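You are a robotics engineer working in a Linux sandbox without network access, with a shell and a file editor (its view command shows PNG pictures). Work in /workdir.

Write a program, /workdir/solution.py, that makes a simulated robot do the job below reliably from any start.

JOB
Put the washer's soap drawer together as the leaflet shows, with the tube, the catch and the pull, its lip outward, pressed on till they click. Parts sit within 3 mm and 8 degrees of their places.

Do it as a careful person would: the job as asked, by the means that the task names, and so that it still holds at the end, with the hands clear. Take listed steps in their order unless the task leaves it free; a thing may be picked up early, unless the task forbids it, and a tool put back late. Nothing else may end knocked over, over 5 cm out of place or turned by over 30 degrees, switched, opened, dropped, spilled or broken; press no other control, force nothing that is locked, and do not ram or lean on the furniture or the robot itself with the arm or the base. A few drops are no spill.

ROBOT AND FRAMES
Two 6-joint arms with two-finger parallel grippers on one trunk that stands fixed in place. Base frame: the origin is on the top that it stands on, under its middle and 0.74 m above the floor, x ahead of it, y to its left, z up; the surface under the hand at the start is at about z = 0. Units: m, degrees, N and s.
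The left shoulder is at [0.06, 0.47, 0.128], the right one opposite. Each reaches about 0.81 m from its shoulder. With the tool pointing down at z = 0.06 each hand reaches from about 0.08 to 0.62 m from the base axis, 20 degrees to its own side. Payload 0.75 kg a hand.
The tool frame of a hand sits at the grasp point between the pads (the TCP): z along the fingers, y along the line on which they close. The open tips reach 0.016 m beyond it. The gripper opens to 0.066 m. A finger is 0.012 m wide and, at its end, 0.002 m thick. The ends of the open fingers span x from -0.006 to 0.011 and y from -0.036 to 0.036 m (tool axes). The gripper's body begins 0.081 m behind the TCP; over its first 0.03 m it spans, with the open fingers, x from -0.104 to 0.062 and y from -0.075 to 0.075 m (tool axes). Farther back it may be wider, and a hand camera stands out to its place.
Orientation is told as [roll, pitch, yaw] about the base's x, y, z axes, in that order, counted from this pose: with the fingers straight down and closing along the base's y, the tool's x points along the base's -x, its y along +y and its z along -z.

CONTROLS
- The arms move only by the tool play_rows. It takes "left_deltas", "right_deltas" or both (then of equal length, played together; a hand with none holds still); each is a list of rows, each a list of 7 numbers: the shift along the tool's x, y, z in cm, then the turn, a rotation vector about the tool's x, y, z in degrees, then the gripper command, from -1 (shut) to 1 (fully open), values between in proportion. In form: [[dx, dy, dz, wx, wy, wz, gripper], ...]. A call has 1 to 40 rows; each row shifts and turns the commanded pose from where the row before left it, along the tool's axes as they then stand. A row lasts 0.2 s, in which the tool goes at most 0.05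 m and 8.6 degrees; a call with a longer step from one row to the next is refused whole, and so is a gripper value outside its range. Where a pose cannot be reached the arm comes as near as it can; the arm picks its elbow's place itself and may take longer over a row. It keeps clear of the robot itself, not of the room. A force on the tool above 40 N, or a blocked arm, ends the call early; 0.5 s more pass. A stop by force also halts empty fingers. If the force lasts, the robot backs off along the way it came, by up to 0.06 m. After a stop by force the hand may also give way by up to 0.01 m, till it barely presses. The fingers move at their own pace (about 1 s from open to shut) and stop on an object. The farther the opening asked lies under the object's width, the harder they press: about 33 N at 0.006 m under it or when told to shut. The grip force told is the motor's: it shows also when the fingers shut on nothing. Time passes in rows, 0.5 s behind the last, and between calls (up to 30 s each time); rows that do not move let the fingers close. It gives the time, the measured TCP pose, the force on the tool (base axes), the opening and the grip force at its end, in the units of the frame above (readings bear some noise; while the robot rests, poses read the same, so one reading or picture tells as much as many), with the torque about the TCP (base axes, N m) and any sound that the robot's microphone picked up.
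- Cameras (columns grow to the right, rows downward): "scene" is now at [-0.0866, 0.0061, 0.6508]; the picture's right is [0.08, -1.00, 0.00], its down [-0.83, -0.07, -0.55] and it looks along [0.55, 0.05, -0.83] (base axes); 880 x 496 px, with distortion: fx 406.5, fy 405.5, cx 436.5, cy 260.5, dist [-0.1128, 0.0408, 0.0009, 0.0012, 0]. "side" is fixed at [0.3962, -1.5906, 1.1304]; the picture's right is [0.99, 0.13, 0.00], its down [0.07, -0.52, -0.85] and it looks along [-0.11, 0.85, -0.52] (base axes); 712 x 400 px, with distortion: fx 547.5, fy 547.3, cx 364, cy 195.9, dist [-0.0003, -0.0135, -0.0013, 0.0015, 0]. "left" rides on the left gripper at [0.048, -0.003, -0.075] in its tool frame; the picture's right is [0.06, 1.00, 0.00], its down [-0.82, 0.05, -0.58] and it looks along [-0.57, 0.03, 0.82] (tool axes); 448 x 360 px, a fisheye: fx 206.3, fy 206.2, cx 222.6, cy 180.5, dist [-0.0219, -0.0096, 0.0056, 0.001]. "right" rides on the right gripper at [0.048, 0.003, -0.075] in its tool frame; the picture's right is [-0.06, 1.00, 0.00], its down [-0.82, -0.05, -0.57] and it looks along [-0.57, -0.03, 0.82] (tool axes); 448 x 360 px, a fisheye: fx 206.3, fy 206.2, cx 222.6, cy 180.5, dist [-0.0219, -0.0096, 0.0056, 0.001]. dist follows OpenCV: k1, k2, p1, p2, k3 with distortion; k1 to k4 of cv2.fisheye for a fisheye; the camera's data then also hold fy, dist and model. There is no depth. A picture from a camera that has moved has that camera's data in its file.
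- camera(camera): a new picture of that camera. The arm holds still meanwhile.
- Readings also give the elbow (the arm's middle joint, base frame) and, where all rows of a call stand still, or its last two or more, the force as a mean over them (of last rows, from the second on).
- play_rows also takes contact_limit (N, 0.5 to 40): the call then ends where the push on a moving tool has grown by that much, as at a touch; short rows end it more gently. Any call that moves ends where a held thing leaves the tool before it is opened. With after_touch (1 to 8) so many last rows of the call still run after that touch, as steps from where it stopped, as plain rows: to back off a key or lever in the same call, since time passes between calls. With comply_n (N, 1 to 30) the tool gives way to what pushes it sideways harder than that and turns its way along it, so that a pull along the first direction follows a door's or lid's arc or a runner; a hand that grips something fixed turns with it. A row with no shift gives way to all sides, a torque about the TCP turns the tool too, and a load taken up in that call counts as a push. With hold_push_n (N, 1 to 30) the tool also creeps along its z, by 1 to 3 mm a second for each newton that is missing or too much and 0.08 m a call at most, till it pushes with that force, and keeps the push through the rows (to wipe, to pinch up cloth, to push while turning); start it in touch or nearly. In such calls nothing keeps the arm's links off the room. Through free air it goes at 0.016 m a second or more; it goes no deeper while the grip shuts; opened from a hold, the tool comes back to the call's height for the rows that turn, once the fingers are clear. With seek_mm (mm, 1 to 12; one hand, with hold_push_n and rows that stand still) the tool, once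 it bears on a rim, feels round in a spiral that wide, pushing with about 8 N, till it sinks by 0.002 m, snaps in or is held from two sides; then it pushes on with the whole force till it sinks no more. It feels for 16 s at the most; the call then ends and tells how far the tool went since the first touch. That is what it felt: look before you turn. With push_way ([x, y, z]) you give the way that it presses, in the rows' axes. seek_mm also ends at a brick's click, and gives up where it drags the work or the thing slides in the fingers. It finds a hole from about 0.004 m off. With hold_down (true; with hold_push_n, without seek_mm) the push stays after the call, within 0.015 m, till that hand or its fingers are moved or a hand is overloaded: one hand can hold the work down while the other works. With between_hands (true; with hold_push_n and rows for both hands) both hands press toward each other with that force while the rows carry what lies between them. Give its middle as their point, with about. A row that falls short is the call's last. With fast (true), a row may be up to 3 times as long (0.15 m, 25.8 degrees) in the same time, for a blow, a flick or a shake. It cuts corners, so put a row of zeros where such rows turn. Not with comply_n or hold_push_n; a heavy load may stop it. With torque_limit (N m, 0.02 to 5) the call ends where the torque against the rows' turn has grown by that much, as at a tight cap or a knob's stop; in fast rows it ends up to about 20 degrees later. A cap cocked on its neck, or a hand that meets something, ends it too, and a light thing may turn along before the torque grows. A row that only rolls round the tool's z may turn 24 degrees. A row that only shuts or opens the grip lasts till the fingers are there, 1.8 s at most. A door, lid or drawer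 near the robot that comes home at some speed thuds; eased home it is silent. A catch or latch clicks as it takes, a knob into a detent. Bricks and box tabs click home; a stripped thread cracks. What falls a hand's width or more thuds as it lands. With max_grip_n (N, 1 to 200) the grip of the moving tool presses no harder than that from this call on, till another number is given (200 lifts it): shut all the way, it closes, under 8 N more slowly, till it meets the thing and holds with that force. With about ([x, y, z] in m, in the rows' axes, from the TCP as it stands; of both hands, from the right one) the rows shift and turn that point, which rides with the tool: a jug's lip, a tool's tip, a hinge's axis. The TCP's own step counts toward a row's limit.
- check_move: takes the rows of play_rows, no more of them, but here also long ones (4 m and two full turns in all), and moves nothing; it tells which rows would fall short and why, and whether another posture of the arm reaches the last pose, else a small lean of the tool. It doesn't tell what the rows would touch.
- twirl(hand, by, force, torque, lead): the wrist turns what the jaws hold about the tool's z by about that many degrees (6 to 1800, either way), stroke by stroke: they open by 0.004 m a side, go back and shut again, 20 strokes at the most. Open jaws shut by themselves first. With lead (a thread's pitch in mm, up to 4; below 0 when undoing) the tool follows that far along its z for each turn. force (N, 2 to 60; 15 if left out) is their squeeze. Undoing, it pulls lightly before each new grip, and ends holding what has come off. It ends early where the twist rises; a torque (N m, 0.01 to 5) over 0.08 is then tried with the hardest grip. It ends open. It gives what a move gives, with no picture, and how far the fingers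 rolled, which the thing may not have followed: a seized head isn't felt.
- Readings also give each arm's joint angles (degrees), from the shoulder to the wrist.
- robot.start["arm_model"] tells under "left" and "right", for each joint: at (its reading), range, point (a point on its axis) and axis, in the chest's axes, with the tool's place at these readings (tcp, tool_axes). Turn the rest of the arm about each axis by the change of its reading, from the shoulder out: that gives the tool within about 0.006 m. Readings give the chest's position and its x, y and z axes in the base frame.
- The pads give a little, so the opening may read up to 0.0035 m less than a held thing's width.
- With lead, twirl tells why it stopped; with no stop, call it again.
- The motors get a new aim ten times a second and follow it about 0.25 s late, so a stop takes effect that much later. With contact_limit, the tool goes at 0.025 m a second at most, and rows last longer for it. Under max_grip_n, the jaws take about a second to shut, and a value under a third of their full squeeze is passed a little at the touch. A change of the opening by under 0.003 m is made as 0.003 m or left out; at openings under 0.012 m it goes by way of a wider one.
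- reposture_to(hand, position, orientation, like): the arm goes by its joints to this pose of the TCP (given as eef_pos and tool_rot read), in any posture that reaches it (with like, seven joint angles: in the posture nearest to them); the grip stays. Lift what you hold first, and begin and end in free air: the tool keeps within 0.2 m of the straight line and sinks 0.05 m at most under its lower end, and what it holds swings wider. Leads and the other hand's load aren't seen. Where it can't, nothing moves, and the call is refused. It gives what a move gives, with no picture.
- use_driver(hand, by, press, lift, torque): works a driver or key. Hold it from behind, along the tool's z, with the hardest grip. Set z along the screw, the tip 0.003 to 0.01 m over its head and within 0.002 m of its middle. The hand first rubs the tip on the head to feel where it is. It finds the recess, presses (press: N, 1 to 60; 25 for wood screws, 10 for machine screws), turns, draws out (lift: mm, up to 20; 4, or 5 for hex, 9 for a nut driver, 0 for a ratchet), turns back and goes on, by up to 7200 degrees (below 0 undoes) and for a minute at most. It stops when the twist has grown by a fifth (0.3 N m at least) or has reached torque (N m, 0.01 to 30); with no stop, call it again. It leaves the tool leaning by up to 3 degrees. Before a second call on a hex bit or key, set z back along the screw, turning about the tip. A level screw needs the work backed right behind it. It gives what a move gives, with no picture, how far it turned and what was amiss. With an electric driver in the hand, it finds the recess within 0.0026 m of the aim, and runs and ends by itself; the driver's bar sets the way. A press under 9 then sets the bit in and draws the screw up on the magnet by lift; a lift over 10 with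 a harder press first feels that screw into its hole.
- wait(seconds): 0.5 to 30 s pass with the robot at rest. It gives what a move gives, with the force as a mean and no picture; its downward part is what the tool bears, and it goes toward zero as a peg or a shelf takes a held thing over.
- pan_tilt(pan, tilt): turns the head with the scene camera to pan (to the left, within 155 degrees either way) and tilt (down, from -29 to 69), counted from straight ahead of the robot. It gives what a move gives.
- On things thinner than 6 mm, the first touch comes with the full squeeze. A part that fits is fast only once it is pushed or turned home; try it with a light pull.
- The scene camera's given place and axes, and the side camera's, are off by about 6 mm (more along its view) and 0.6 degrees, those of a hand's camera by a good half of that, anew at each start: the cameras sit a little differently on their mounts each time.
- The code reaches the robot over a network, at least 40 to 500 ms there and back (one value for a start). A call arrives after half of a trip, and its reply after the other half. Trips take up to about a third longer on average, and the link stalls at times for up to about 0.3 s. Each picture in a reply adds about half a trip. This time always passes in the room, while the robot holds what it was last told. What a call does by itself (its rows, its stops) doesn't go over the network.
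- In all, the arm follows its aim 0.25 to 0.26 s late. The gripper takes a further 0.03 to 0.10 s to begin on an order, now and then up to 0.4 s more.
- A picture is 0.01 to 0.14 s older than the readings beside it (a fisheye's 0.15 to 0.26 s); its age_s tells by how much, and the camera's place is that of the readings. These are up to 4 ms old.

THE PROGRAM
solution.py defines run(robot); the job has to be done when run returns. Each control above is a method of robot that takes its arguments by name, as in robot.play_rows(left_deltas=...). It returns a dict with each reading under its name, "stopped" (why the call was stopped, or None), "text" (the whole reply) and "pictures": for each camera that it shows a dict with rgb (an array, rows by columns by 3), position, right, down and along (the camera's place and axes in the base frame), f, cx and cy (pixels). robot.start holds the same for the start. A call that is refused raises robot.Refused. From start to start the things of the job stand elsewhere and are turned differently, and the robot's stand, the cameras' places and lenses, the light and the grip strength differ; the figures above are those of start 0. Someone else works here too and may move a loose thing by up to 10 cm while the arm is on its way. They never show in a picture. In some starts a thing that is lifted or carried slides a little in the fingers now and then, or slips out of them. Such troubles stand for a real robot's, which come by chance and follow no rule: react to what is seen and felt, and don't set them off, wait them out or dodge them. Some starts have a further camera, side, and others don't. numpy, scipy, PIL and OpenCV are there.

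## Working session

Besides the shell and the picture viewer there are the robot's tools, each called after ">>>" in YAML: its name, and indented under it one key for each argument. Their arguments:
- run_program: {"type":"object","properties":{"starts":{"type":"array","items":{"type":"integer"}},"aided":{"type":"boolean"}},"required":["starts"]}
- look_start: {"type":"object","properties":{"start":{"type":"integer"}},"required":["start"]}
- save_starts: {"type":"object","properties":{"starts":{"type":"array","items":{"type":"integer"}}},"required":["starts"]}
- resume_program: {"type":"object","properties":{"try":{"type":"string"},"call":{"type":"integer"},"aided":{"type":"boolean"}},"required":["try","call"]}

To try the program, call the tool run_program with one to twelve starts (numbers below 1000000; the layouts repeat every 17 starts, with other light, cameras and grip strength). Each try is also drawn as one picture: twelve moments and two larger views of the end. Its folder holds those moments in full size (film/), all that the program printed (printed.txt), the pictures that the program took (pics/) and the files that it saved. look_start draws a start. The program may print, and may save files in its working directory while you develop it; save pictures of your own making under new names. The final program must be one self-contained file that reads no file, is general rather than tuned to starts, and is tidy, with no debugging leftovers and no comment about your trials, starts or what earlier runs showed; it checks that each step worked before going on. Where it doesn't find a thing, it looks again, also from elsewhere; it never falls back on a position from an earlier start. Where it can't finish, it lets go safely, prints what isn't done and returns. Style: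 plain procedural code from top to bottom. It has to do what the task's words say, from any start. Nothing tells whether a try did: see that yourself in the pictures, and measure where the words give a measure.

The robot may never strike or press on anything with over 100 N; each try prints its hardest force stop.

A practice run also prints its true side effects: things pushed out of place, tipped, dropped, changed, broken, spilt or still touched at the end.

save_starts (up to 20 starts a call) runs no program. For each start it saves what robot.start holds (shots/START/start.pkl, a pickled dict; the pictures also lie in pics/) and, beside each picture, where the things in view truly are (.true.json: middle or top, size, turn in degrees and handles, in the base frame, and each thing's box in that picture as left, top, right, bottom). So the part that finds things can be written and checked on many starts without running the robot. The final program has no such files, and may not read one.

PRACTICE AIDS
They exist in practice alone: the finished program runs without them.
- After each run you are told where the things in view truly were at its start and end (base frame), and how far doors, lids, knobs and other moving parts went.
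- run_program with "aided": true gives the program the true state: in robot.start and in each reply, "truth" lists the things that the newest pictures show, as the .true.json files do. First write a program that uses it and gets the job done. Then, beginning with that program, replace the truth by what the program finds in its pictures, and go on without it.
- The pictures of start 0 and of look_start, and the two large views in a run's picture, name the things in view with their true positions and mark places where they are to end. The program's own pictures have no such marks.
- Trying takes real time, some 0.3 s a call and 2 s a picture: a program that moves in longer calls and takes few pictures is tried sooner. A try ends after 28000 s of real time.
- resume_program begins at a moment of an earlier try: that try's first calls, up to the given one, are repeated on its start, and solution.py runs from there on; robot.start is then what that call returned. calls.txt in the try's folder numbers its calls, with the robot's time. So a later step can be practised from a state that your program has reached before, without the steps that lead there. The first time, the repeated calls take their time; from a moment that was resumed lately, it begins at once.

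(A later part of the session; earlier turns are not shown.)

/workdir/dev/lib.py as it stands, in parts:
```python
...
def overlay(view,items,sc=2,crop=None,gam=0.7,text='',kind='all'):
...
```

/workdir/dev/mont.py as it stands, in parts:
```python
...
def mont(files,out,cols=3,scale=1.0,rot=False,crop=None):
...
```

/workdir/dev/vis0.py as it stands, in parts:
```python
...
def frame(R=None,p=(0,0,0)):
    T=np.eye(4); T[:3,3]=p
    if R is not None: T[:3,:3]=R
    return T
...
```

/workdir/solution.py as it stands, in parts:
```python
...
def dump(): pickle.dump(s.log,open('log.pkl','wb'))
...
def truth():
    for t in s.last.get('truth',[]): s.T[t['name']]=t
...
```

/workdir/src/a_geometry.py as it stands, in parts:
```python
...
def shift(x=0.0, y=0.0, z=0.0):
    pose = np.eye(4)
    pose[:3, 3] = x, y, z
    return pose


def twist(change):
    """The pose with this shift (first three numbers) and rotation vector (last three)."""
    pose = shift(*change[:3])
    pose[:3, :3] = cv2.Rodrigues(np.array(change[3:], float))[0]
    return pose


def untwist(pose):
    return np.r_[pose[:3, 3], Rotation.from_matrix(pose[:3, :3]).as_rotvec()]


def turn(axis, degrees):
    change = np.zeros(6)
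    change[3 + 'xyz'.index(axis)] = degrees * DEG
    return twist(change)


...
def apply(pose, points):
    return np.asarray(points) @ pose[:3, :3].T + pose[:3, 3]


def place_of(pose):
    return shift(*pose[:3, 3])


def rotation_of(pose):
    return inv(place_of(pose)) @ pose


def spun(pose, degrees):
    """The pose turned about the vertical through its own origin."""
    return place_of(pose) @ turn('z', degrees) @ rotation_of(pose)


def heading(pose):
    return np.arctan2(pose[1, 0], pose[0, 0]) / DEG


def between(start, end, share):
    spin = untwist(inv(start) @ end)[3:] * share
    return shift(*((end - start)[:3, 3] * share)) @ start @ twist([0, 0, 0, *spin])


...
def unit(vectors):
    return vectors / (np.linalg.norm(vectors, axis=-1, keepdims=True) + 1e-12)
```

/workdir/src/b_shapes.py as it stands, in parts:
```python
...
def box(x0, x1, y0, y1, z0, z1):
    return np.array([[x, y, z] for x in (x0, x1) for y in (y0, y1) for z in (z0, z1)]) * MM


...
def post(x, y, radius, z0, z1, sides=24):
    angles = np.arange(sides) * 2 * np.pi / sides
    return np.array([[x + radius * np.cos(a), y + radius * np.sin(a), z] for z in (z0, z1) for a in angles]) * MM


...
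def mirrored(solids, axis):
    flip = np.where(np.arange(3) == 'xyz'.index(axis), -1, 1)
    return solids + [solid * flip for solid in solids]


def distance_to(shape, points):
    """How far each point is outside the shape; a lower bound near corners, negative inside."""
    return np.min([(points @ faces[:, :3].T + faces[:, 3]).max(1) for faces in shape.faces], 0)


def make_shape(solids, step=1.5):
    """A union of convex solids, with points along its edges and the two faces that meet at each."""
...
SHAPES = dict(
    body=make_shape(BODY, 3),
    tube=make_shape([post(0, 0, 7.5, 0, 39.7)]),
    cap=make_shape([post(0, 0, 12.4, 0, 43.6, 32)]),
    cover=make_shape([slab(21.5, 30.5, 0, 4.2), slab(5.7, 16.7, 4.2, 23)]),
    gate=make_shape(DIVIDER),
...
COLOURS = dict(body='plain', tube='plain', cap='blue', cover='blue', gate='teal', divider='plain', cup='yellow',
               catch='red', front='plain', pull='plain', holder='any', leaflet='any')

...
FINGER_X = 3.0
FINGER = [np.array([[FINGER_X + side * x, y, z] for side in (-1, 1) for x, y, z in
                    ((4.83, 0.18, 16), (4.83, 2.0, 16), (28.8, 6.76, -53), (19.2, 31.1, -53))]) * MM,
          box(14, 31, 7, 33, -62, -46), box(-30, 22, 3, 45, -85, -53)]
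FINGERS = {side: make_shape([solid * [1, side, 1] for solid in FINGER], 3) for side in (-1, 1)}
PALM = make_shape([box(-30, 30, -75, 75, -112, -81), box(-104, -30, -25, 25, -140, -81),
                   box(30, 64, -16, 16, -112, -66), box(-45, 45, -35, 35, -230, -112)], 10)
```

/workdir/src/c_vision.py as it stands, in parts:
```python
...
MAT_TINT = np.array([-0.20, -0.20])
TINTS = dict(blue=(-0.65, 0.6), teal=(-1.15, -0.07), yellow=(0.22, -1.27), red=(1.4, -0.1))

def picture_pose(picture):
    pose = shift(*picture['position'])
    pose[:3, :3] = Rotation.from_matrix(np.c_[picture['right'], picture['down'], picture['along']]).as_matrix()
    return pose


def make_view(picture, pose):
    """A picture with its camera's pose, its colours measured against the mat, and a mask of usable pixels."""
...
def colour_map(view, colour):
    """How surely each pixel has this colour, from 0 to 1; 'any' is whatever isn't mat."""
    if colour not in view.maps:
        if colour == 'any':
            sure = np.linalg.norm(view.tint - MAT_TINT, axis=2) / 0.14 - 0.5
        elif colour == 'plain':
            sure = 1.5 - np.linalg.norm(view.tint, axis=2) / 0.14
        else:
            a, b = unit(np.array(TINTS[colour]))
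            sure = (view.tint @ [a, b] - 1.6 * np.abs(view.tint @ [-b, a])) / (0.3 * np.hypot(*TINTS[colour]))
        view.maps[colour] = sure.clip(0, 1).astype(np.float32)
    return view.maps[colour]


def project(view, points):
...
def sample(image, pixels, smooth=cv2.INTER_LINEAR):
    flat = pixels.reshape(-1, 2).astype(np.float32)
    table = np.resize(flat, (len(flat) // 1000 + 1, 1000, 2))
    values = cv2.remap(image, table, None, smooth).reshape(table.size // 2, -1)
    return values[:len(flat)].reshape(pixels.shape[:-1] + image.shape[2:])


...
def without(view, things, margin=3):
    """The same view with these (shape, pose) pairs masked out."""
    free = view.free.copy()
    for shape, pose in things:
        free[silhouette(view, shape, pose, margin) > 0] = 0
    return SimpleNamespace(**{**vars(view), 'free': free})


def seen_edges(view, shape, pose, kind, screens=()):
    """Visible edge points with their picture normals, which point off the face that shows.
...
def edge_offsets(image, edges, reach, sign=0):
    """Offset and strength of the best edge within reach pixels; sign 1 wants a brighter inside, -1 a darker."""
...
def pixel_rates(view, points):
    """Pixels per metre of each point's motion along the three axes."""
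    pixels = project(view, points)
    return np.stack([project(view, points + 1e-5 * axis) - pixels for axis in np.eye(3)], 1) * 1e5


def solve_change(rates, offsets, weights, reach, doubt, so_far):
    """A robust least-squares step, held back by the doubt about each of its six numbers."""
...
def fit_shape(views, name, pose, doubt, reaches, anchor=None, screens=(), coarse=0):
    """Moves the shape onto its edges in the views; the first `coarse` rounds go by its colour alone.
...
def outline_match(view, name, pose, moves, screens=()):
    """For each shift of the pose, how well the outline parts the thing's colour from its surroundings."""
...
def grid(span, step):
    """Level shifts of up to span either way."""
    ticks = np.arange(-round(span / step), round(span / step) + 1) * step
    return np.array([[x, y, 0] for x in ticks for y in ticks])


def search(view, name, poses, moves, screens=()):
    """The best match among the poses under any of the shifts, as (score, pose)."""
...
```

```bash
cd /workdir/src && python - <<'E'
s=open('b_shapes.py').read()
s=s.replace("holder='any', leaflet='any')","holder='wood', leaflet='any')")
s=s.rstrip()+'''
STAND = make_shape([post(0, 0, 50, 0, 130, 12), post(-10, 0, 35, 130, 640, 12),
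                    post(60, 470, 110, 0, 160, 12), post(60, -470, 110, 0, 160, 12)], 15)


'''
open('b_shapes.py','w').write(s)
s=open('c_vision.py').read()
s=s.replace("red=(1.4, -0.1))","red=(1.4, -0.1), wood=(0.36, -0.36))")
open('c_vision.py','w').write(s)
E
cat > d_motion.py <<'E'
# ---------------------------------------------------------------- arms

# Joints: waist, shoulder, elbow, forearm roll, wrist pitch, wrist roll.
UPPER_ARM, FOREARM, WRIST = 0.3059, 0.3, 0.1997
LIMITS = np.array([[-170, -85, 14, -165, 12, -168], [170, 78, 158, 165, 120, 168]]) * DEG
FRICTION = np.array([0.2, 0.42, 0.5, 0.55, 0.25, 0.2]) * DEG
RUN_UP = np.array([0.5, 0.7, 0.7, 0.7, -0.8, 0.9]) * DEG
FULL_OPENING = 0.066
DOWN = turn('y', 180)
TOOL_AXES = np.array([[0, 0, 1, 0], [0, 1, 0, 0], [-1, 0, 0, 0], [0, 0, 0, 1.0]])

# robot: the controls; arms: what is known of each arm; places: where each thing is; fitted: parts put in.
job = SimpleNamespace(robot=None, arms={}, places={}, fitted=[])


class Setback(Exception):
    """A step didn't work, and has to be begun again from a new look."""


def tool_from_joints(arm, joints):
    waist, shoulder, elbow, roll, pitch, spin = joints / DEG
    return (shift(*arm.shoulder) @ turn('z', waist) @ turn('y', shoulder - 90) @ shift(UPPER_ARM) @ turn('y', elbow)
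            @ shift(FOREARM) @ turn('x', roll) @ turn('y', pitch) @ turn('x', spin) @ shift(WRIST) @ TOOL_AXES)


def joints_from_tool(arm, pose):
    """The elbow-up joint angles for a pose; beyond its reach the arm is given as straight."""
    x, y, z = pose[:3, 3] - WRIST * pose[:3, 2] - arm.shoulder
    elbow = np.arccos(np.clip((x * x + y * y + z * z - UPPER_ARM ** 2 - FOREARM ** 2) / (2 * UPPER_ARM * FOREARM), -1, 1))
    waist = np.arctan2(y, x)
    shoulder = np.arctan2(np.hypot(x, y), z) - np.arctan2(FOREARM * np.sin(elbow), UPPER_ARM + FOREARM * np.cos(elbow))
    hand = (turn('z', waist / DEG) @ turn('y', (shoulder + elbow) / DEG - 90)).T @ rotation_of(pose) @ TOOL_AXES.T
    return np.array([waist, shoulder, elbow, np.arctan2(hand[1, 0], -hand[2, 0]),
                     np.arccos(hand[0, 0].clip(-1, 1)), np.arctan2(hand[0, 1], hand[0, 2])])


def true_tool(arm, joints=None):
    """Where the tool really is at these joint readings, by default the present ones."""
    return arm.base @ tool_from_joints(arm, (arm.joints if joints is None else joints) + arm.offsets) @ arm.flange


def joints_for(arm, pose):
    return joints_from_tool(arm, inv(arm.base) @ pose @ inv(arm.flange)) - arm.offsets


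def joint_margin(arm, pose):
    """Degrees left to the nearest joint limit; negative where the pose is out of reach."""
    joints = joints_for(arm, pose)
    return min((joints - LIMITS[0]).min(), (LIMITS[1] - joints).min()) / DEG


def take_readings(reply):
    for arm in job.arms.values():
        angles = Rotation.from_euler('xyz', reply[arm.name + '_tool_rot'], degrees=True).as_rotvec()
        arm.reading = twist([*reply[arm.name + '_eef_pos'], *angles]) @ DOWN
        arm.joints = joints_from_tool(arm, arm.reading)
        arm.width = reply[arm.name + '_gripper_width']
        arm.force = np.array(reply[arm.name + '_ft_force'])


def wake_up(robot):
    job.robot, job.places, job.fitted = robot, {}, []
    for name, side in zip(HANDS, (1, -1)):
        job.arms[name] = SimpleNamespace(
            name=name, side=side, shoulder=np.array([0.06, 0.47 * side, 0.128]), grip=1.0, load=None, hold=None,
            base=np.eye(4), flange=np.eye(4), offsets=np.zeros(6), sag=np.zeros(6))
    take_readings(robot.start)
    for arm in job.arms.values():
        arm.command = arm.reading
        arm.mount = inv(arm.reading) @ picture_pose(robot.start['pictures'][arm.name])


def play(arm, commands, **options):
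    """Sends joint commands, a row for each, and keeps track of the commanded pose."""
    rows = []
    for joints in commands:
        start, end = arm.command, tool_from_joints(arm, joints)
        distance, angle = gap(start, end)
        count = int(max(distance / 0.047, angle / 8.2)) + 1
        for step in range(count):
            pose = between(start, end, (step + 1) / count)
            change = untwist(inv(arm.command) @ pose)
            rows.append([*(change[:3] * 100).tolist(), *(change[3:] / DEG).tolist(), float(arm.grip)])
            arm.command = pose
    for first in range(0, len(rows), 40):
        reply = job.robot.play_rows(**{arm.name + '_deltas': rows[first:first + 40]}, **options)
        take_readings(reply)
        if reply['stopped']:
            arm.command = arm.reading
            raise Setback(reply['stopped'])
    return reply


def commanded(arm):
    return joints_from_tool(arm, arm.command)


def follow(arm, path, rest=0):
    """Takes the joints along a path, leading each by its friction so that they all start together."""
    path = np.array(path)
    way = np.clip(np.diff(np.vstack([arm.joints, path]), axis=0) / (0.03 * DEG), -1, 1)
    commands = list(path + arm.sag + FRICTION * way)
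    return play(arm, commands + commands[-1:] * rest)


def eased(count):
    return (1 - np.cos(np.pi * np.arange(1, count + 1) / count)) / 4 + np.arange(1, count + 1) / (2 * count)


def straight(arm, pose, step=8 * MM, rest=0):
    start = true_tool(arm)
    distance, angle = gap(start, pose)
    count = int(max(distance / step, angle / 3)) + 1
    return follow(arm, [joints_for(arm, between(start, pose, share)) for share in eased(count)], rest)


def settle(arm, pose, tolerance, tries=4, tip=0.016):
    """Comes down on a pose from just above it, again and again till the point `tip` along z is within tolerance."""
    goal = joints_for(arm, pose)
    for attempt in range(tries):
        follow(arm, [goal - RUN_UP * share for share in (1.1, 1, 0.8, 0.6, 0.4, 0.25, 0.12, 0)], 1)
        miss = apply(true_tool(arm), [0, 0, tip]) - apply(pose, [0, 0, tip])
        arm.sag += (goal - arm.joints) * (1.0 if np.linalg.norm(miss) > 2.5 * MM else 0.5)
        note('settle', attempt, miss / MM, (goal - arm.joints) / DEG)  #DBG
        if np.hypot(*miss[:2]) < tolerance and abs(miss[2]) < 2 * tolerance + 0.5 * MM:
            break


def set_opening(arm, opening):
    arm.grip = np.clip(2 * opening / FULL_OPENING - 1, -1, 1)
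    return play(arm, [commanded(arm)])


def fingers_at(pose, opening):
    return [(FINGERS[side], pose @ shift(y=side * opening / 2)) for side in (-1, 1)]


def obstacles(*but):
    return [(STAND, np.eye(4))] + [(SHAPES[name], pose) for name, pose in job.places.items() if name not in but]


def clearance(moving, fixed, enough=30 * MM):
    """The least distance between two lists of (shape, pose) pairs, up to `enough`."""
    least = enough
    for shape, pose in moving:
        corners = apply(pose, shape.corners)
        for other, other_pose in fixed:
            others = apply(other_pose, other.corners)
            if np.maximum(corners.min(0) - others.max(0), others.min(0) - corners.max(0)).max() < least:
                seen_from_other = inv(other_pose) @ pose
                least = min(least, distance_to(other, apply(seen_from_other, shape.point)).min(),
                            distance_to(shape, apply(inv(seen_from_other), other.point)).min())
    return least


def hand_at(pose, opening):
    return fingers_at(pose, opening) + [(PALM, pose)]


def lowest(things):
    return min(apply(pose, shape.corners)[:, 2].min() for shape, pose in things)


def room_for(arm, pose):
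    """The room that the hand and its load have at a pose."""
    moving = hand_at(pose, arm.width) + ([(SHAPES[arm.load], pose @ arm.hold)] if arm.load else [])
    return min(lowest(moving), clearance(moving, obstacles(arm.load)))


def raised(arm, joints, height, radius):
    """Joints with the wrist at least this high and at most this far out, and the hand turned as before."""
    pose = tool_from_joints(arm, joints)
    out = pose[:3, 3] - WRIST * pose[:3, 2] - arm.shoulder
    rise = max(0.0, height - pose[2, 3])
    radius = min(radius, np.sqrt(max(0.585 ** 2 - (out[2] + rise) ** 2, 0.04)))
    pull_in = min(0.0, radius / np.hypot(*out[:2]) - 1)
    return np.clip(joints_from_tool(arm, shift(*(out[:2] * pull_in), rise) @ pose), *LIMITS)


def travel(arm, pose, rest=0):
    """Goes to a pose by the lowest way that keeps clear of everything."""
    goal = joints_for(arm, pose)
    wanted = min(20 * MM, room_for(arm, true_tool(arm)) - 2 * MM, room_for(arm, pose) - 2 * MM)
    best = None
    for height, radius in ((0, 1), (0.1, 1), (0.14, 1), (0.18, 1), (0.18, 0.42), (0.24, 0.33)):
        stops = [arm.joints, raised(arm, arm.joints, height, radius), raised(arm, goal, height, radius), goal]
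        path = []
        for start, end in zip(stops, stops[1:]):
            distance, angle = gap(tool_from_joints(arm, start), tool_from_joints(arm, end))
            count = int(np.ceil(max(distance / 0.028, angle / 6, np.abs(end - start).max() / (6 * DEG)) - 0.02))
            path += [start + (end - start) * share for share in eased(count)] if count else []
        path.append(goal)
        room = min(room_for(arm, true_tool(arm, joints)) for joints in path)
        if best is None or room > best[0] + MM:
            best = (room, path)
        if room >= wanted:
            break
    note('travel', arm.name, pose[:3, 3] / MM, 'room', best[0] / MM, wanted / MM, height, len(best[1]))  #DBG
    follow(arm, best[1], rest)


def park(arm):
    pose = shift(0.2, 0.44 * arm.side, 0.24) @ DOWN
    if gap(true_tool(arm), pose)[0] > 0.03:
        travel(arm, pose)


E
cat > e_finding.py <<'E'
# ---------------------------------------------------------------- finding things

UPRIGHT, ON_SIDE = np.eye(4), turn('x', 90)
RESTS = dict(body=[UPRIGHT], holder=[UPRIGHT], front=[UPRIGHT], cup=[UPRIGHT], cover=[UPRIGHT], cap=[UPRIGHT],
             catch=[ON_SIDE, UPRIGHT], pull=[UPRIGHT], tube=[ON_SIDE, UPRIGHT])
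HOLDER_SLOTS = [shift(0, y * MM, 5 * MM) for y in (-27, 27)]
ON_TABLE = (15, 15, 0.3, 0.1, 0.1, 15)


def resting(name, rotation):
    """The thing turned this way, lying on the table with its middle over the origin."""
    corners = apply(rotation, SHAPES[name].corners)
    return shift(*-apply(rotation, SHAPES[name].middle)[:2], -corners[:, 2].min()) @ rotation


def middle_of(name, pose=None):
    return apply(job.places[name] if pose is None else pose, SHAPES[name].middle)


def about_middle(name, pose, rotation):
    centre = shift(*middle_of(name, pose))
    return centre @ rotation @ inv(centre) @ pose


def headings(name, rest):
    reach = np.linalg.norm(apply(resting(name, rest), SHAPES[name].corners)[:, :2], axis=1).max()
    if name in ('tube', 'cap') and rest is UPRIGHT:
        return [0]
    return np.arange(0, 180, np.clip(0.55 / reach, 6, 30))


def likely_spots(view, name, pose):
    """Places on the table where the picture has a patch of the thing's colour and about its size."""
    half = np.ptp(apply(pose, SHAPES[name].corners), axis=0) / 2
    x, y = np.meshgrid(np.arange(-0.1, 0.62, 2 * MM), np.arange(-0.6, 0.6, 2 * MM))
    points = np.dstack([x, y, np.full_like(x, half[2])])
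    ahead = unit(points - view.pose[:3, 3]) @ view.pose[:3, 2] > 0.5
    patch = (sample(colour_map(view, COLOURS[name]) * view.free, project(view, points)) > 0.5) & ahead
    patch = cv2.morphologyEx(patch.astype(np.uint8), cv2.MORPH_CLOSE, np.ones((3, 3), np.uint8))
    depth = cv2.distanceTransform(patch, cv2.DIST_L2, 5) * 2 * MM
    narrow = min(half[:2])
    ridge = ((depth >= cv2.dilate(depth, np.ones((9, 9), np.uint8)) - 0.5 * MM)
             & (depth > (0.25 if name == 'holder' else 0.6) * narrow) & (depth < 1.3 * np.hypot(narrow, half[2]) + 3 * MM))
    points, spots = points[ridge][np.argsort(-depth[ridge])], []
    while len(points):
        spots.append(points[0, :2])
        points = points[np.linalg.norm(points - points[0], axis=1) > 20 * MM]
    return spots


def scan(view, name):
    """The best match for a thing anywhere on the table, as (score, pose)."""
    best = (0.0, None)
    for rest in RESTS[name]:
        pose = resting(name, rest)
        moves = grid(0.04 if name in ('holder', 'body') else 0.02, (4 if name in ('holder', 'body', 'front') else 2.5) * MM)
        for spot in likely_spots(view, name, pose):
            poses = [shift(*spot) @ turn('z', angle) @ pose for angle in headings(name, rest)]
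            best = max(best, search(view, name, poses, moves), key=lambda match: match[0])
    if best[1] is None:
        return best
    pose = fit_shape([view], name, best[1], ON_TABLE, (4, 3, 2), coarse=3)[0]
    return outline_match(view, name, pose, np.zeros((1, 3)))[0], pose


def find_leaflet(view):
    poses = [shift(x, y) @ turn('z', angle) for x in (0.42, 0.5, 0.58) for y in (-0.16, -0.08, 0, 0.08, 0.16)
             for angle in range(-114, -65, 4)]
    return search(view, 'leaflet', poses, grid(0.04, 5 * MM))[1]


def turn_body_right(view, pose, quarters, doubt, reaches, screens=()):
    """Tries the body turned by these quarter turns, and gives the fit with the most rim found."""
    fits = [fit_shape([view], 'body', spun(pose, 90 * quarter), doubt, reaches, screens=screens, coarse=2)
            for quarter in quarters]
    note('quarters', [round(fit[1], 2) for fit in fits])  #DBG
    return max(fits, key=lambda fit: fit[1])


def scene_view():
    picture = job.robot.camera(camera='scene')['pictures']['scene']
    robot_parts = [(STAND, np.eye(4))]
    for arm in job.arms.values():
        robot_parts += hand_at(true_tool(arm), arm.width)
    return without(make_view(picture, picture_pose(picture)), robot_parts, 0)


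def hand_view(arm):
    picture = job.robot.camera(camera=arm.name)['pictures'][arm.name]
    tool = true_tool(arm)
    return without(make_view(picture, tool @ arm.mount), fingers_at(tool, arm.width), 2)


def survey(view):
    """Everything that this view of the table shows, big things first."""
    found = {'leaflet': find_leaflet(view)}
    rest = without(view, [(SHAPES['leaflet'], found['leaflet'])], 0)
    for name in RESTS:
        score, pose = scan(view if COLOURS[name] in ('yellow', 'wood') else rest, name)
        note('scan', name, score)  #DBG
        if score > 0.4:
            if name == 'body':
                pose = turn_body_right(view, pose, range(4), ON_TABLE, (4, 3, 2, 2))[0]
            found[name] = pose
            if name == 'holder':
                slots = sorted((pose @ slot for slot in HOLDER_SLOTS), key=lambda slot: search(view, 'gate', [slot], grid(0.006, 2 * MM))[0])
                found['divider'], found['gate'] = slots
            rest = without(rest, [(SHAPES[other], found[other]) for other in found if other != 'leaflet'], 2)
    return found


E
cat > f_calibration.py <<'E'
# ---------------------------------------------------------------- calibration

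def finger_edges(view, opening):
    """Points on the inner edges, tips and outer edges of both fingers, in the tool's frame."""
    points, along, inside = [], [], []
    for side in (-1, 1):
        corner = FINGER[0] * [1, side, 1] + [0, side * opening / 2, 0]
        for a, b, shares in ((0, 2, np.linspace(0.03, 0.8, 40)), (0, 4, np.linspace(0.15, 0.85, 8)),
                             (5, 7, np.linspace(0.03, 0.48, 25))):
            points.append(corner[a] + np.outer(shares, corner[b] - corner[a]))
            along.append(np.tile(unit(corner[b] - corner[a]), (len(shares), 1)))
            inside.append(np.tile([FINGER_X * MM, side * (opening / 2 + 4 * MM), 0], (len(shares), 1)))
    points, along, inside = np.vstack(points), np.vstack(along), np.vstack(inside)
    pixels = project(view, points)
    normal = unit((project(view, points + MM * along) - pixels)[:, ::-1] * [-1, 1])
    normal *= -np.sign(((project(view, inside) - pixels) * normal).sum(1))[:, None]
    return SimpleNamespace(point=points, pixel=pixels, normal=normal)


def calibrate_mount(arm):
    """Finds the camera's place on the hand from where it sees the fingers at two openings."""
    shots = []
    for opening in (0.024, FULL_OPENING):
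        set_opening(arm, opening)
        play(arm, [commanded(arm)])
        view = hand_view(arm)
        shots.append((view, view.rgb.max(2).clip(0, 110), arm.width))
    total, nominal = np.zeros(6), arm.mount
    anchor = place_of(nominal)
    for reach in (24, 18, 12, 8, 5, 3, 2, 2):
        rows = []
        for view, image, opening in shots:
            view.pose = arm.mount
            edges = finger_edges(view, opening)
            offset, strength = edge_offsets(image, edges, reach, -1)
            rate = (pixel_rates(view, edges.point) * edges.normal[:, None]).sum(2)
            rows.append(np.c_[rate, np.cross(edges.point - nominal[:3, 3], rate), offset, strength])
        rows = np.vstack(rows)
        total += solve_change(rows[:, :6], rows[:, 6], 0.5 * (rows[:, 7] / 25).clip(0, 1) ** 2, 1.5 * reach,
                              np.repeat([4 * MM, 0.35 * DEG], 3), total)
        arm.mount = anchor @ inv(twist(total)) @ inv(anchor) @ nominal
    note('mount', arm.name, -total / np.repeat([MM, DEG], 3), np.median(np.abs(rows[:, 6])))  #DBG


def look_pose(arm, target, distance, yaw, tilt):
    """The tool pose that has the target this far from the camera, in the part of the picture clear of the fingers."""
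    rotation = turn('z', yaw) @ turn('y', -tilt) @ DOWN
    seen_at = arm.mount[:3, 3] + distance * unit(np.array([-0.2, 0, 1]))
    return shift(*(target - apply(rotation, seen_at))) @ rotation


def best_look(arm, target, distance, yaw=None, tilt=0, spread=180):
    """A reachable, clear pose to see the target from, as near as may be to this yaw and tilt (None: the present yaw)."""
    yaw = heading(true_tool(arm) @ DOWN) if yaw is None else yaw
    options = [(abs(swing) / 40 + abs(lean) / 12 + farther / 0.03,
                look_pose(arm, target, distance + farther, yaw + swing, tilt + lean))
               for swing in range(-spread, spread + 1, 15) for lean in (0, 10, -10, 20, -20, 35) for farther in (0, 0.03, 0.07)]
    for _, pose in sorted(options, key=lambda option: option[0]):
        if joint_margin(arm, pose) > 3 and room_for(arm, pose) > 20 * MM:
            return pose
    return None


def fit_calibration(arm, sightings):
    """Joint offsets and small shifts of base and flange that make the body's sightings agree."""
    def adopt(values):
        arm.offsets, arm.flange = values[:6] * DEG, twist(values[6:12] * np.repeat([MM, DEG], 3))
        arm.base = shift(*values[12:15] * MM)
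        return spun(first_guess, values[15])

    def errors(values):
        body = adopt(values)
        misses = [untwist(inv(body) @ true_tool(arm, joints) @ arm.mount @ seen) for joints, seen in sightings]
        return np.r_[(np.array(misses) / np.repeat([0.4 * MM, 0.15 * DEG], 3)).ravel(), values / doubt]

    first_guess = job.places['body']
    doubt = np.array([1, 1, 1, 3, 3, 3, 0.7, 0.7, 0.7, 0.4, 0.4, 0.4, 15, 15, 1.5, 2])
    values = least_squares(errors, np.zeros(16)).x
    misses = errors(values)[:-16].reshape(-1, 6)
    note('calibration', arm.name, values, np.abs(misses).max(1))  #DBG
    return adopt(values), np.abs(misses).max(1)


def calibrate_arm(arm):
    """Looks at the body from several sides, since the joint readings are some degrees off."""
    sightings, body = [], job.places['body']
    outward = np.arctan2(*(body[:3, 3] - arm.shoulder)[1::-1]) / DEG
    for yaw, tilt in ((0, 10), (0, 35), (-60, 25), (-110, 0), (-50, -10), (50, -10), (110, 0), (60, 25)):
        pose = best_look(arm, middle_of('body', body), 0.2, outward + yaw, tilt, 45)
        if pose is None:
            continue
        travel(arm, pose, 2)
        view = hand_view(arm)
        span = 0.012 if len(sightings) > 1 else 0.045
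        match = search(view, 'body', [spun(body, angle) for angle in (-7, 0, 7)], grid(span, 3 * MM))[1]
        seen, found = turn_body_right(view, match, (0,) if sightings else range(4), (20, 20, 10, 4, 4, 8), (12, 8, 5, 3, 2, 2))
        show(view, [('body', seen)], f'cal {found:.2f}')  #DBG
        if found > 0.6:
            if not sightings:
                job.places['body'] = spun(body, 90 * round((heading(seen) - heading(body)) / 90))
            sightings.append((arm.joints, inv(view.pose) @ seen))
            body = fit_calibration(arm, sightings)[0]
    job.places['body'] = body


E
cat > y_task.py <<'E'
def run(robot):
    wake_up(robot)
    for arm in job.arms.values():
        park(arm)
    robot.pan_tilt(pan=0, tilt=60)
    view = scene_view()
    job.places = survey(view)
    show(view, list(job.places.items()), 'survey')  #DBG
    for arm in job.arms.values():
        calibrate_mount(arm)
        calibrate_arm(arm)
        park(arm)
E
cat > z_debug.py <<'E'


# ================= debugging wrapper
import pickle, time, traceback, os
np.set_printoptions(precision=2, suppress=True, linewidth=250)
_D = SimpleNamespace(n=0, pic=0, log=None, t0=time.time(), truth={}, clock=0)
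def note(*a):
    if _D.log is None: _D.log = open('notes.txt', 'a')
    _D.log.write(f'[{_D.n} {_D.clock:.0f}s] ' + ' '.join(f'{v:.2f}' if isinstance(v, (float, np.floating)) else str(v) for v in a) + '\n'); _D.log.flush()
def show(view, items, text=''):
    sc = 2
    im = cv2.resize((255*(view.lens['rgb'][:, :, ::-1]/255.)**0.7).astype(np.uint8), None, fx=sc, fy=sc, interpolation=cv2.INTER_CUBIC)
    for n, T in items:
        e = seen_edges(view, SHAPES[n], T, 'rim' if n == 'body' else 'all')
        for u, s_ in zip(e.pixel[e.free], e.contour[e.free]): cv2.circle(im, tuple(((u+.5)*sc*16-8).astype(int)), 11, (0, 0, 255) if s_ else (255, 0, 255), -1, cv2.LINE_AA, 4)
    if view.lens['model'] == 'fisheye': im = im[::-1, ::-1][220:].copy()
    _D.pic += 1; cv2.putText(im, f'{_D.pic} c{_D.n} {text}', (3, 18), 0, 0.7, (0, 255, 255), 2)
    os.makedirs('shown', exist_ok=True); cv2.imwrite(f'shown/{_D.pic:03d}.jpg', im, [1, 90]); note('shown', _D.pic, text)
class _Proxy:
    def __init__(s, r): s.r = r; s.start = r.start
    def __getattr__(s, name):
        f = getattr(s.r, name)
        if not callable(f): return f
        def g(**k):
            _D.n += 1; r = f(**k); _D.clock = r.get('clock', _D.clock)
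            for t in r.get('truth') or []: _D.truth[t['name']] = t
            if name == 'camera':
                os.makedirs('raw', exist_ok=True)
                pickle.dump(dict(pic=r['pictures'][k['camera']], cam=k['camera'], arms=job.arms, places=job.places, fitted=job.fitted, truth=_D.truth), open(f'raw/{_D.n:04d}.pkl', 'wb'))
            else:
                extra = [l for l in r['text'].split('\n') if l.strip() and not l.startswith(('left_', 'right_', 'chest', 'head', 'clock'))]
                if r.get('stopped') or len(extra) > 1 or (extra and 'ound' in extra[0]): note('REPLY', name, r.get('stopped'), extra)
            return r
        return g
_run = run
def run(robot):
    try: _run(_Proxy(robot))
    except Exception: note(traceback.format_exc()); print(traceback.format_exc()[-600:])
    print('real', round(time.time()-_D.t0), 'cpu', round(time.process_time()), 'calls', _D.n)
E
cd /workdir; cat > build.sh <<'E'
#!/bin/bash
# build.sh [final]
cd /workdir
if [ "$1" = final ]; then cat src/[a-y]_*.py | grep -v '#DBG' > solution.py; else cat src/[a-z]_*.py > solution.py; fi
python -c "import ast;ast.parse(open('solution.py').read())" && wc -l solution.py
E
chmod +x build.sh; ./build.sh
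cat >> dev/lib.py <<'E'
def note(*a): print(*[round(float(v),2) if isinstance(v,(float,np.floating)) else v for v in a])
def show(*a): pass
E
cat > dev/t.py <<'E'
exec(open('dev/lib.py').read())
class R: start=pickle.load(open('shots/0/start.pkl','rb'))
wake_up(R)
for a in job.arms.values(): print(a.joints/DEG,R.start[a.name+'_joint angles'],gap(tool_from_joints(a,a.joints),a.reading))
ims=[]
for run in ('004_start8','004_start10'):
    d=pickle.load(open(f'runs/{run}/log.pkl','rb'))[0]; c=d['pictures']['scene']; t0=time.time()
    v=without(make_view(c,picture_pose(c)),[(STAND,np.eye(4))],0); F=survey(v); print(time.time()-t0)
    ims.append(overlay(v,list(F.items()),2,crop=(0,50,880,496)))
mont(ims,'pics/m.png',1)
E
python dev/t.py | tr '\n' ';'
```

```text
886 solution.py
[-24.42  -1.15  79.8    0.09 102.37 -24.39] [24.4, -12.4, 0.0, 91.0, -0.1, 102.4, 24.4] (np.float64(7.850462293418876e-17), np.float64(5.297830591137777e-15));[ 63.99  51.77  18.14   0.   110.75  63.49] [64.0, 40.7, 0.0, 29.0, 0.1, 111.0, 63.5] (np.float64(7.068332978601757e-17), np.float64(6.140033514950409e-15));scan body 0.06;scan holder 0.79;scan front 0.99;scan cup 0.8;scan cover 0.98;scan cap 0.0;scan catch 0.0;scan pull 0.77;scan tube 0.5;4.276051998138428;scan body 0.27;scan holder 0.34;scan front 0.96;scan cup 0.0;scan cover 0.95;scan cap 0.0;scan catch 0.68;scan pull 0.63;scan tube 0.87;4.567294120788574;
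```

View /workdir/pics/m.png

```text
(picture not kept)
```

```bash
cd /workdir/src && python - <<'E'
s=open('b_shapes.py').read()
s=s.replace('''STAND = make_shape([post(0, 0, 50, 0, 130, 12), post(-10, 0, 35, 130, 640, 12),
                    post(60, 470, 110, 0, 160, 12), post(60, -470, 110, 0, 160, 12)], 15)''','''STAND = make_shape([post(0, 0, 50, 0, 110, 12), np.vstack([post(0, 0, 30, 110, 111, 12), post(-90, 0, 30, 449, 450, 12)])]
                   + mirrored([post(60, 470, 105, 0, 25, 12), post(60, 470, 65, 25, 170, 12), box(-95, 60, 420, 520, 0, 70)], 'y'), 15)''')
s=s.replace("pull='plain'","pull='black'")
open('b_shapes.py','w').write(s)
s=open('c_vision.py').read()
s=s.replace('''        else:
            a, b = unit''','''        elif colour == 'black':
            mat, light = 1.001 - colour_map(view, 'any'), view.rgb.mean(2)
            shade = light * cv2.blur(mat, (61, 61)) / cv2.blur(mat * light, (61, 61)).clip(1e-3)
            sure = np.maximum(colour_map(view, 'plain'), 3 - 5 * shade)
        else:
            a, b = unit''')
open('c_vision.py','w').write(s)
s=open('e_finding.py').read()
s=s.replace('''    robot_parts = [(STAND, np.eye(4))]
    for arm in job.arms.values():
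        robot_parts += hand_at(true_tool(arm), arm.width)
    return without(make_view(picture, picture_pose(picture)), robot_parts, 0)''','''    return make_view(picture, picture_pose(picture))''')
s=s.replace('''    points, spots = points[ridge][np.argsort(-depth[ridge])], []
''','''    points, spots = points[ridge][np.argsort(-depth[ridge])], []
    points = points[distance_to(STAND, points) > 0]
''')
s=s.replace('''        points = points[np.linalg.norm(points - points[0], axis=1) > 20 * MM]
    return spots''','''        points = points[np.linalg.norm(points - points[0], axis=1) > 20 * MM]
    return spots''')
open('e_finding.py','w').write(s)
E
cd ..; sed -i 's/v=without(make_view(c,picture_pose(c)),\[(STAND,np.eye(4))\],0)/v=make_view(c,picture_pose(c))/' dev/t.py; sed -i '/^for a in job.arms/d' dev/t.py; python dev/t.py | tr '\n' ';'; ./build.sh
```

```text
scan body 0.98;quarters [np.float64(0.79), np.float64(0.4), np.float64(0.77), np.float64(0.51)];scan holder 0.79;scan front 0.99;scan cup 0.76;scan cover 0.98;scan cap 0.94;scan catch 0.79;scan pull 0.81;scan tube 0.87;6.73225474357605;scan body 0.75;quarters [np.float64(0.49), np.float64(0.5), np.float64(0.54), np.float64(0.51)];scan holder 0.34;scan front 0.96;scan cup 0.79;scan cover 0.95;scan cap 0.88;scan catch 0.68;scan pull 0.92;scan tube 0.87;4.6840596199035645;888 solution.py
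```

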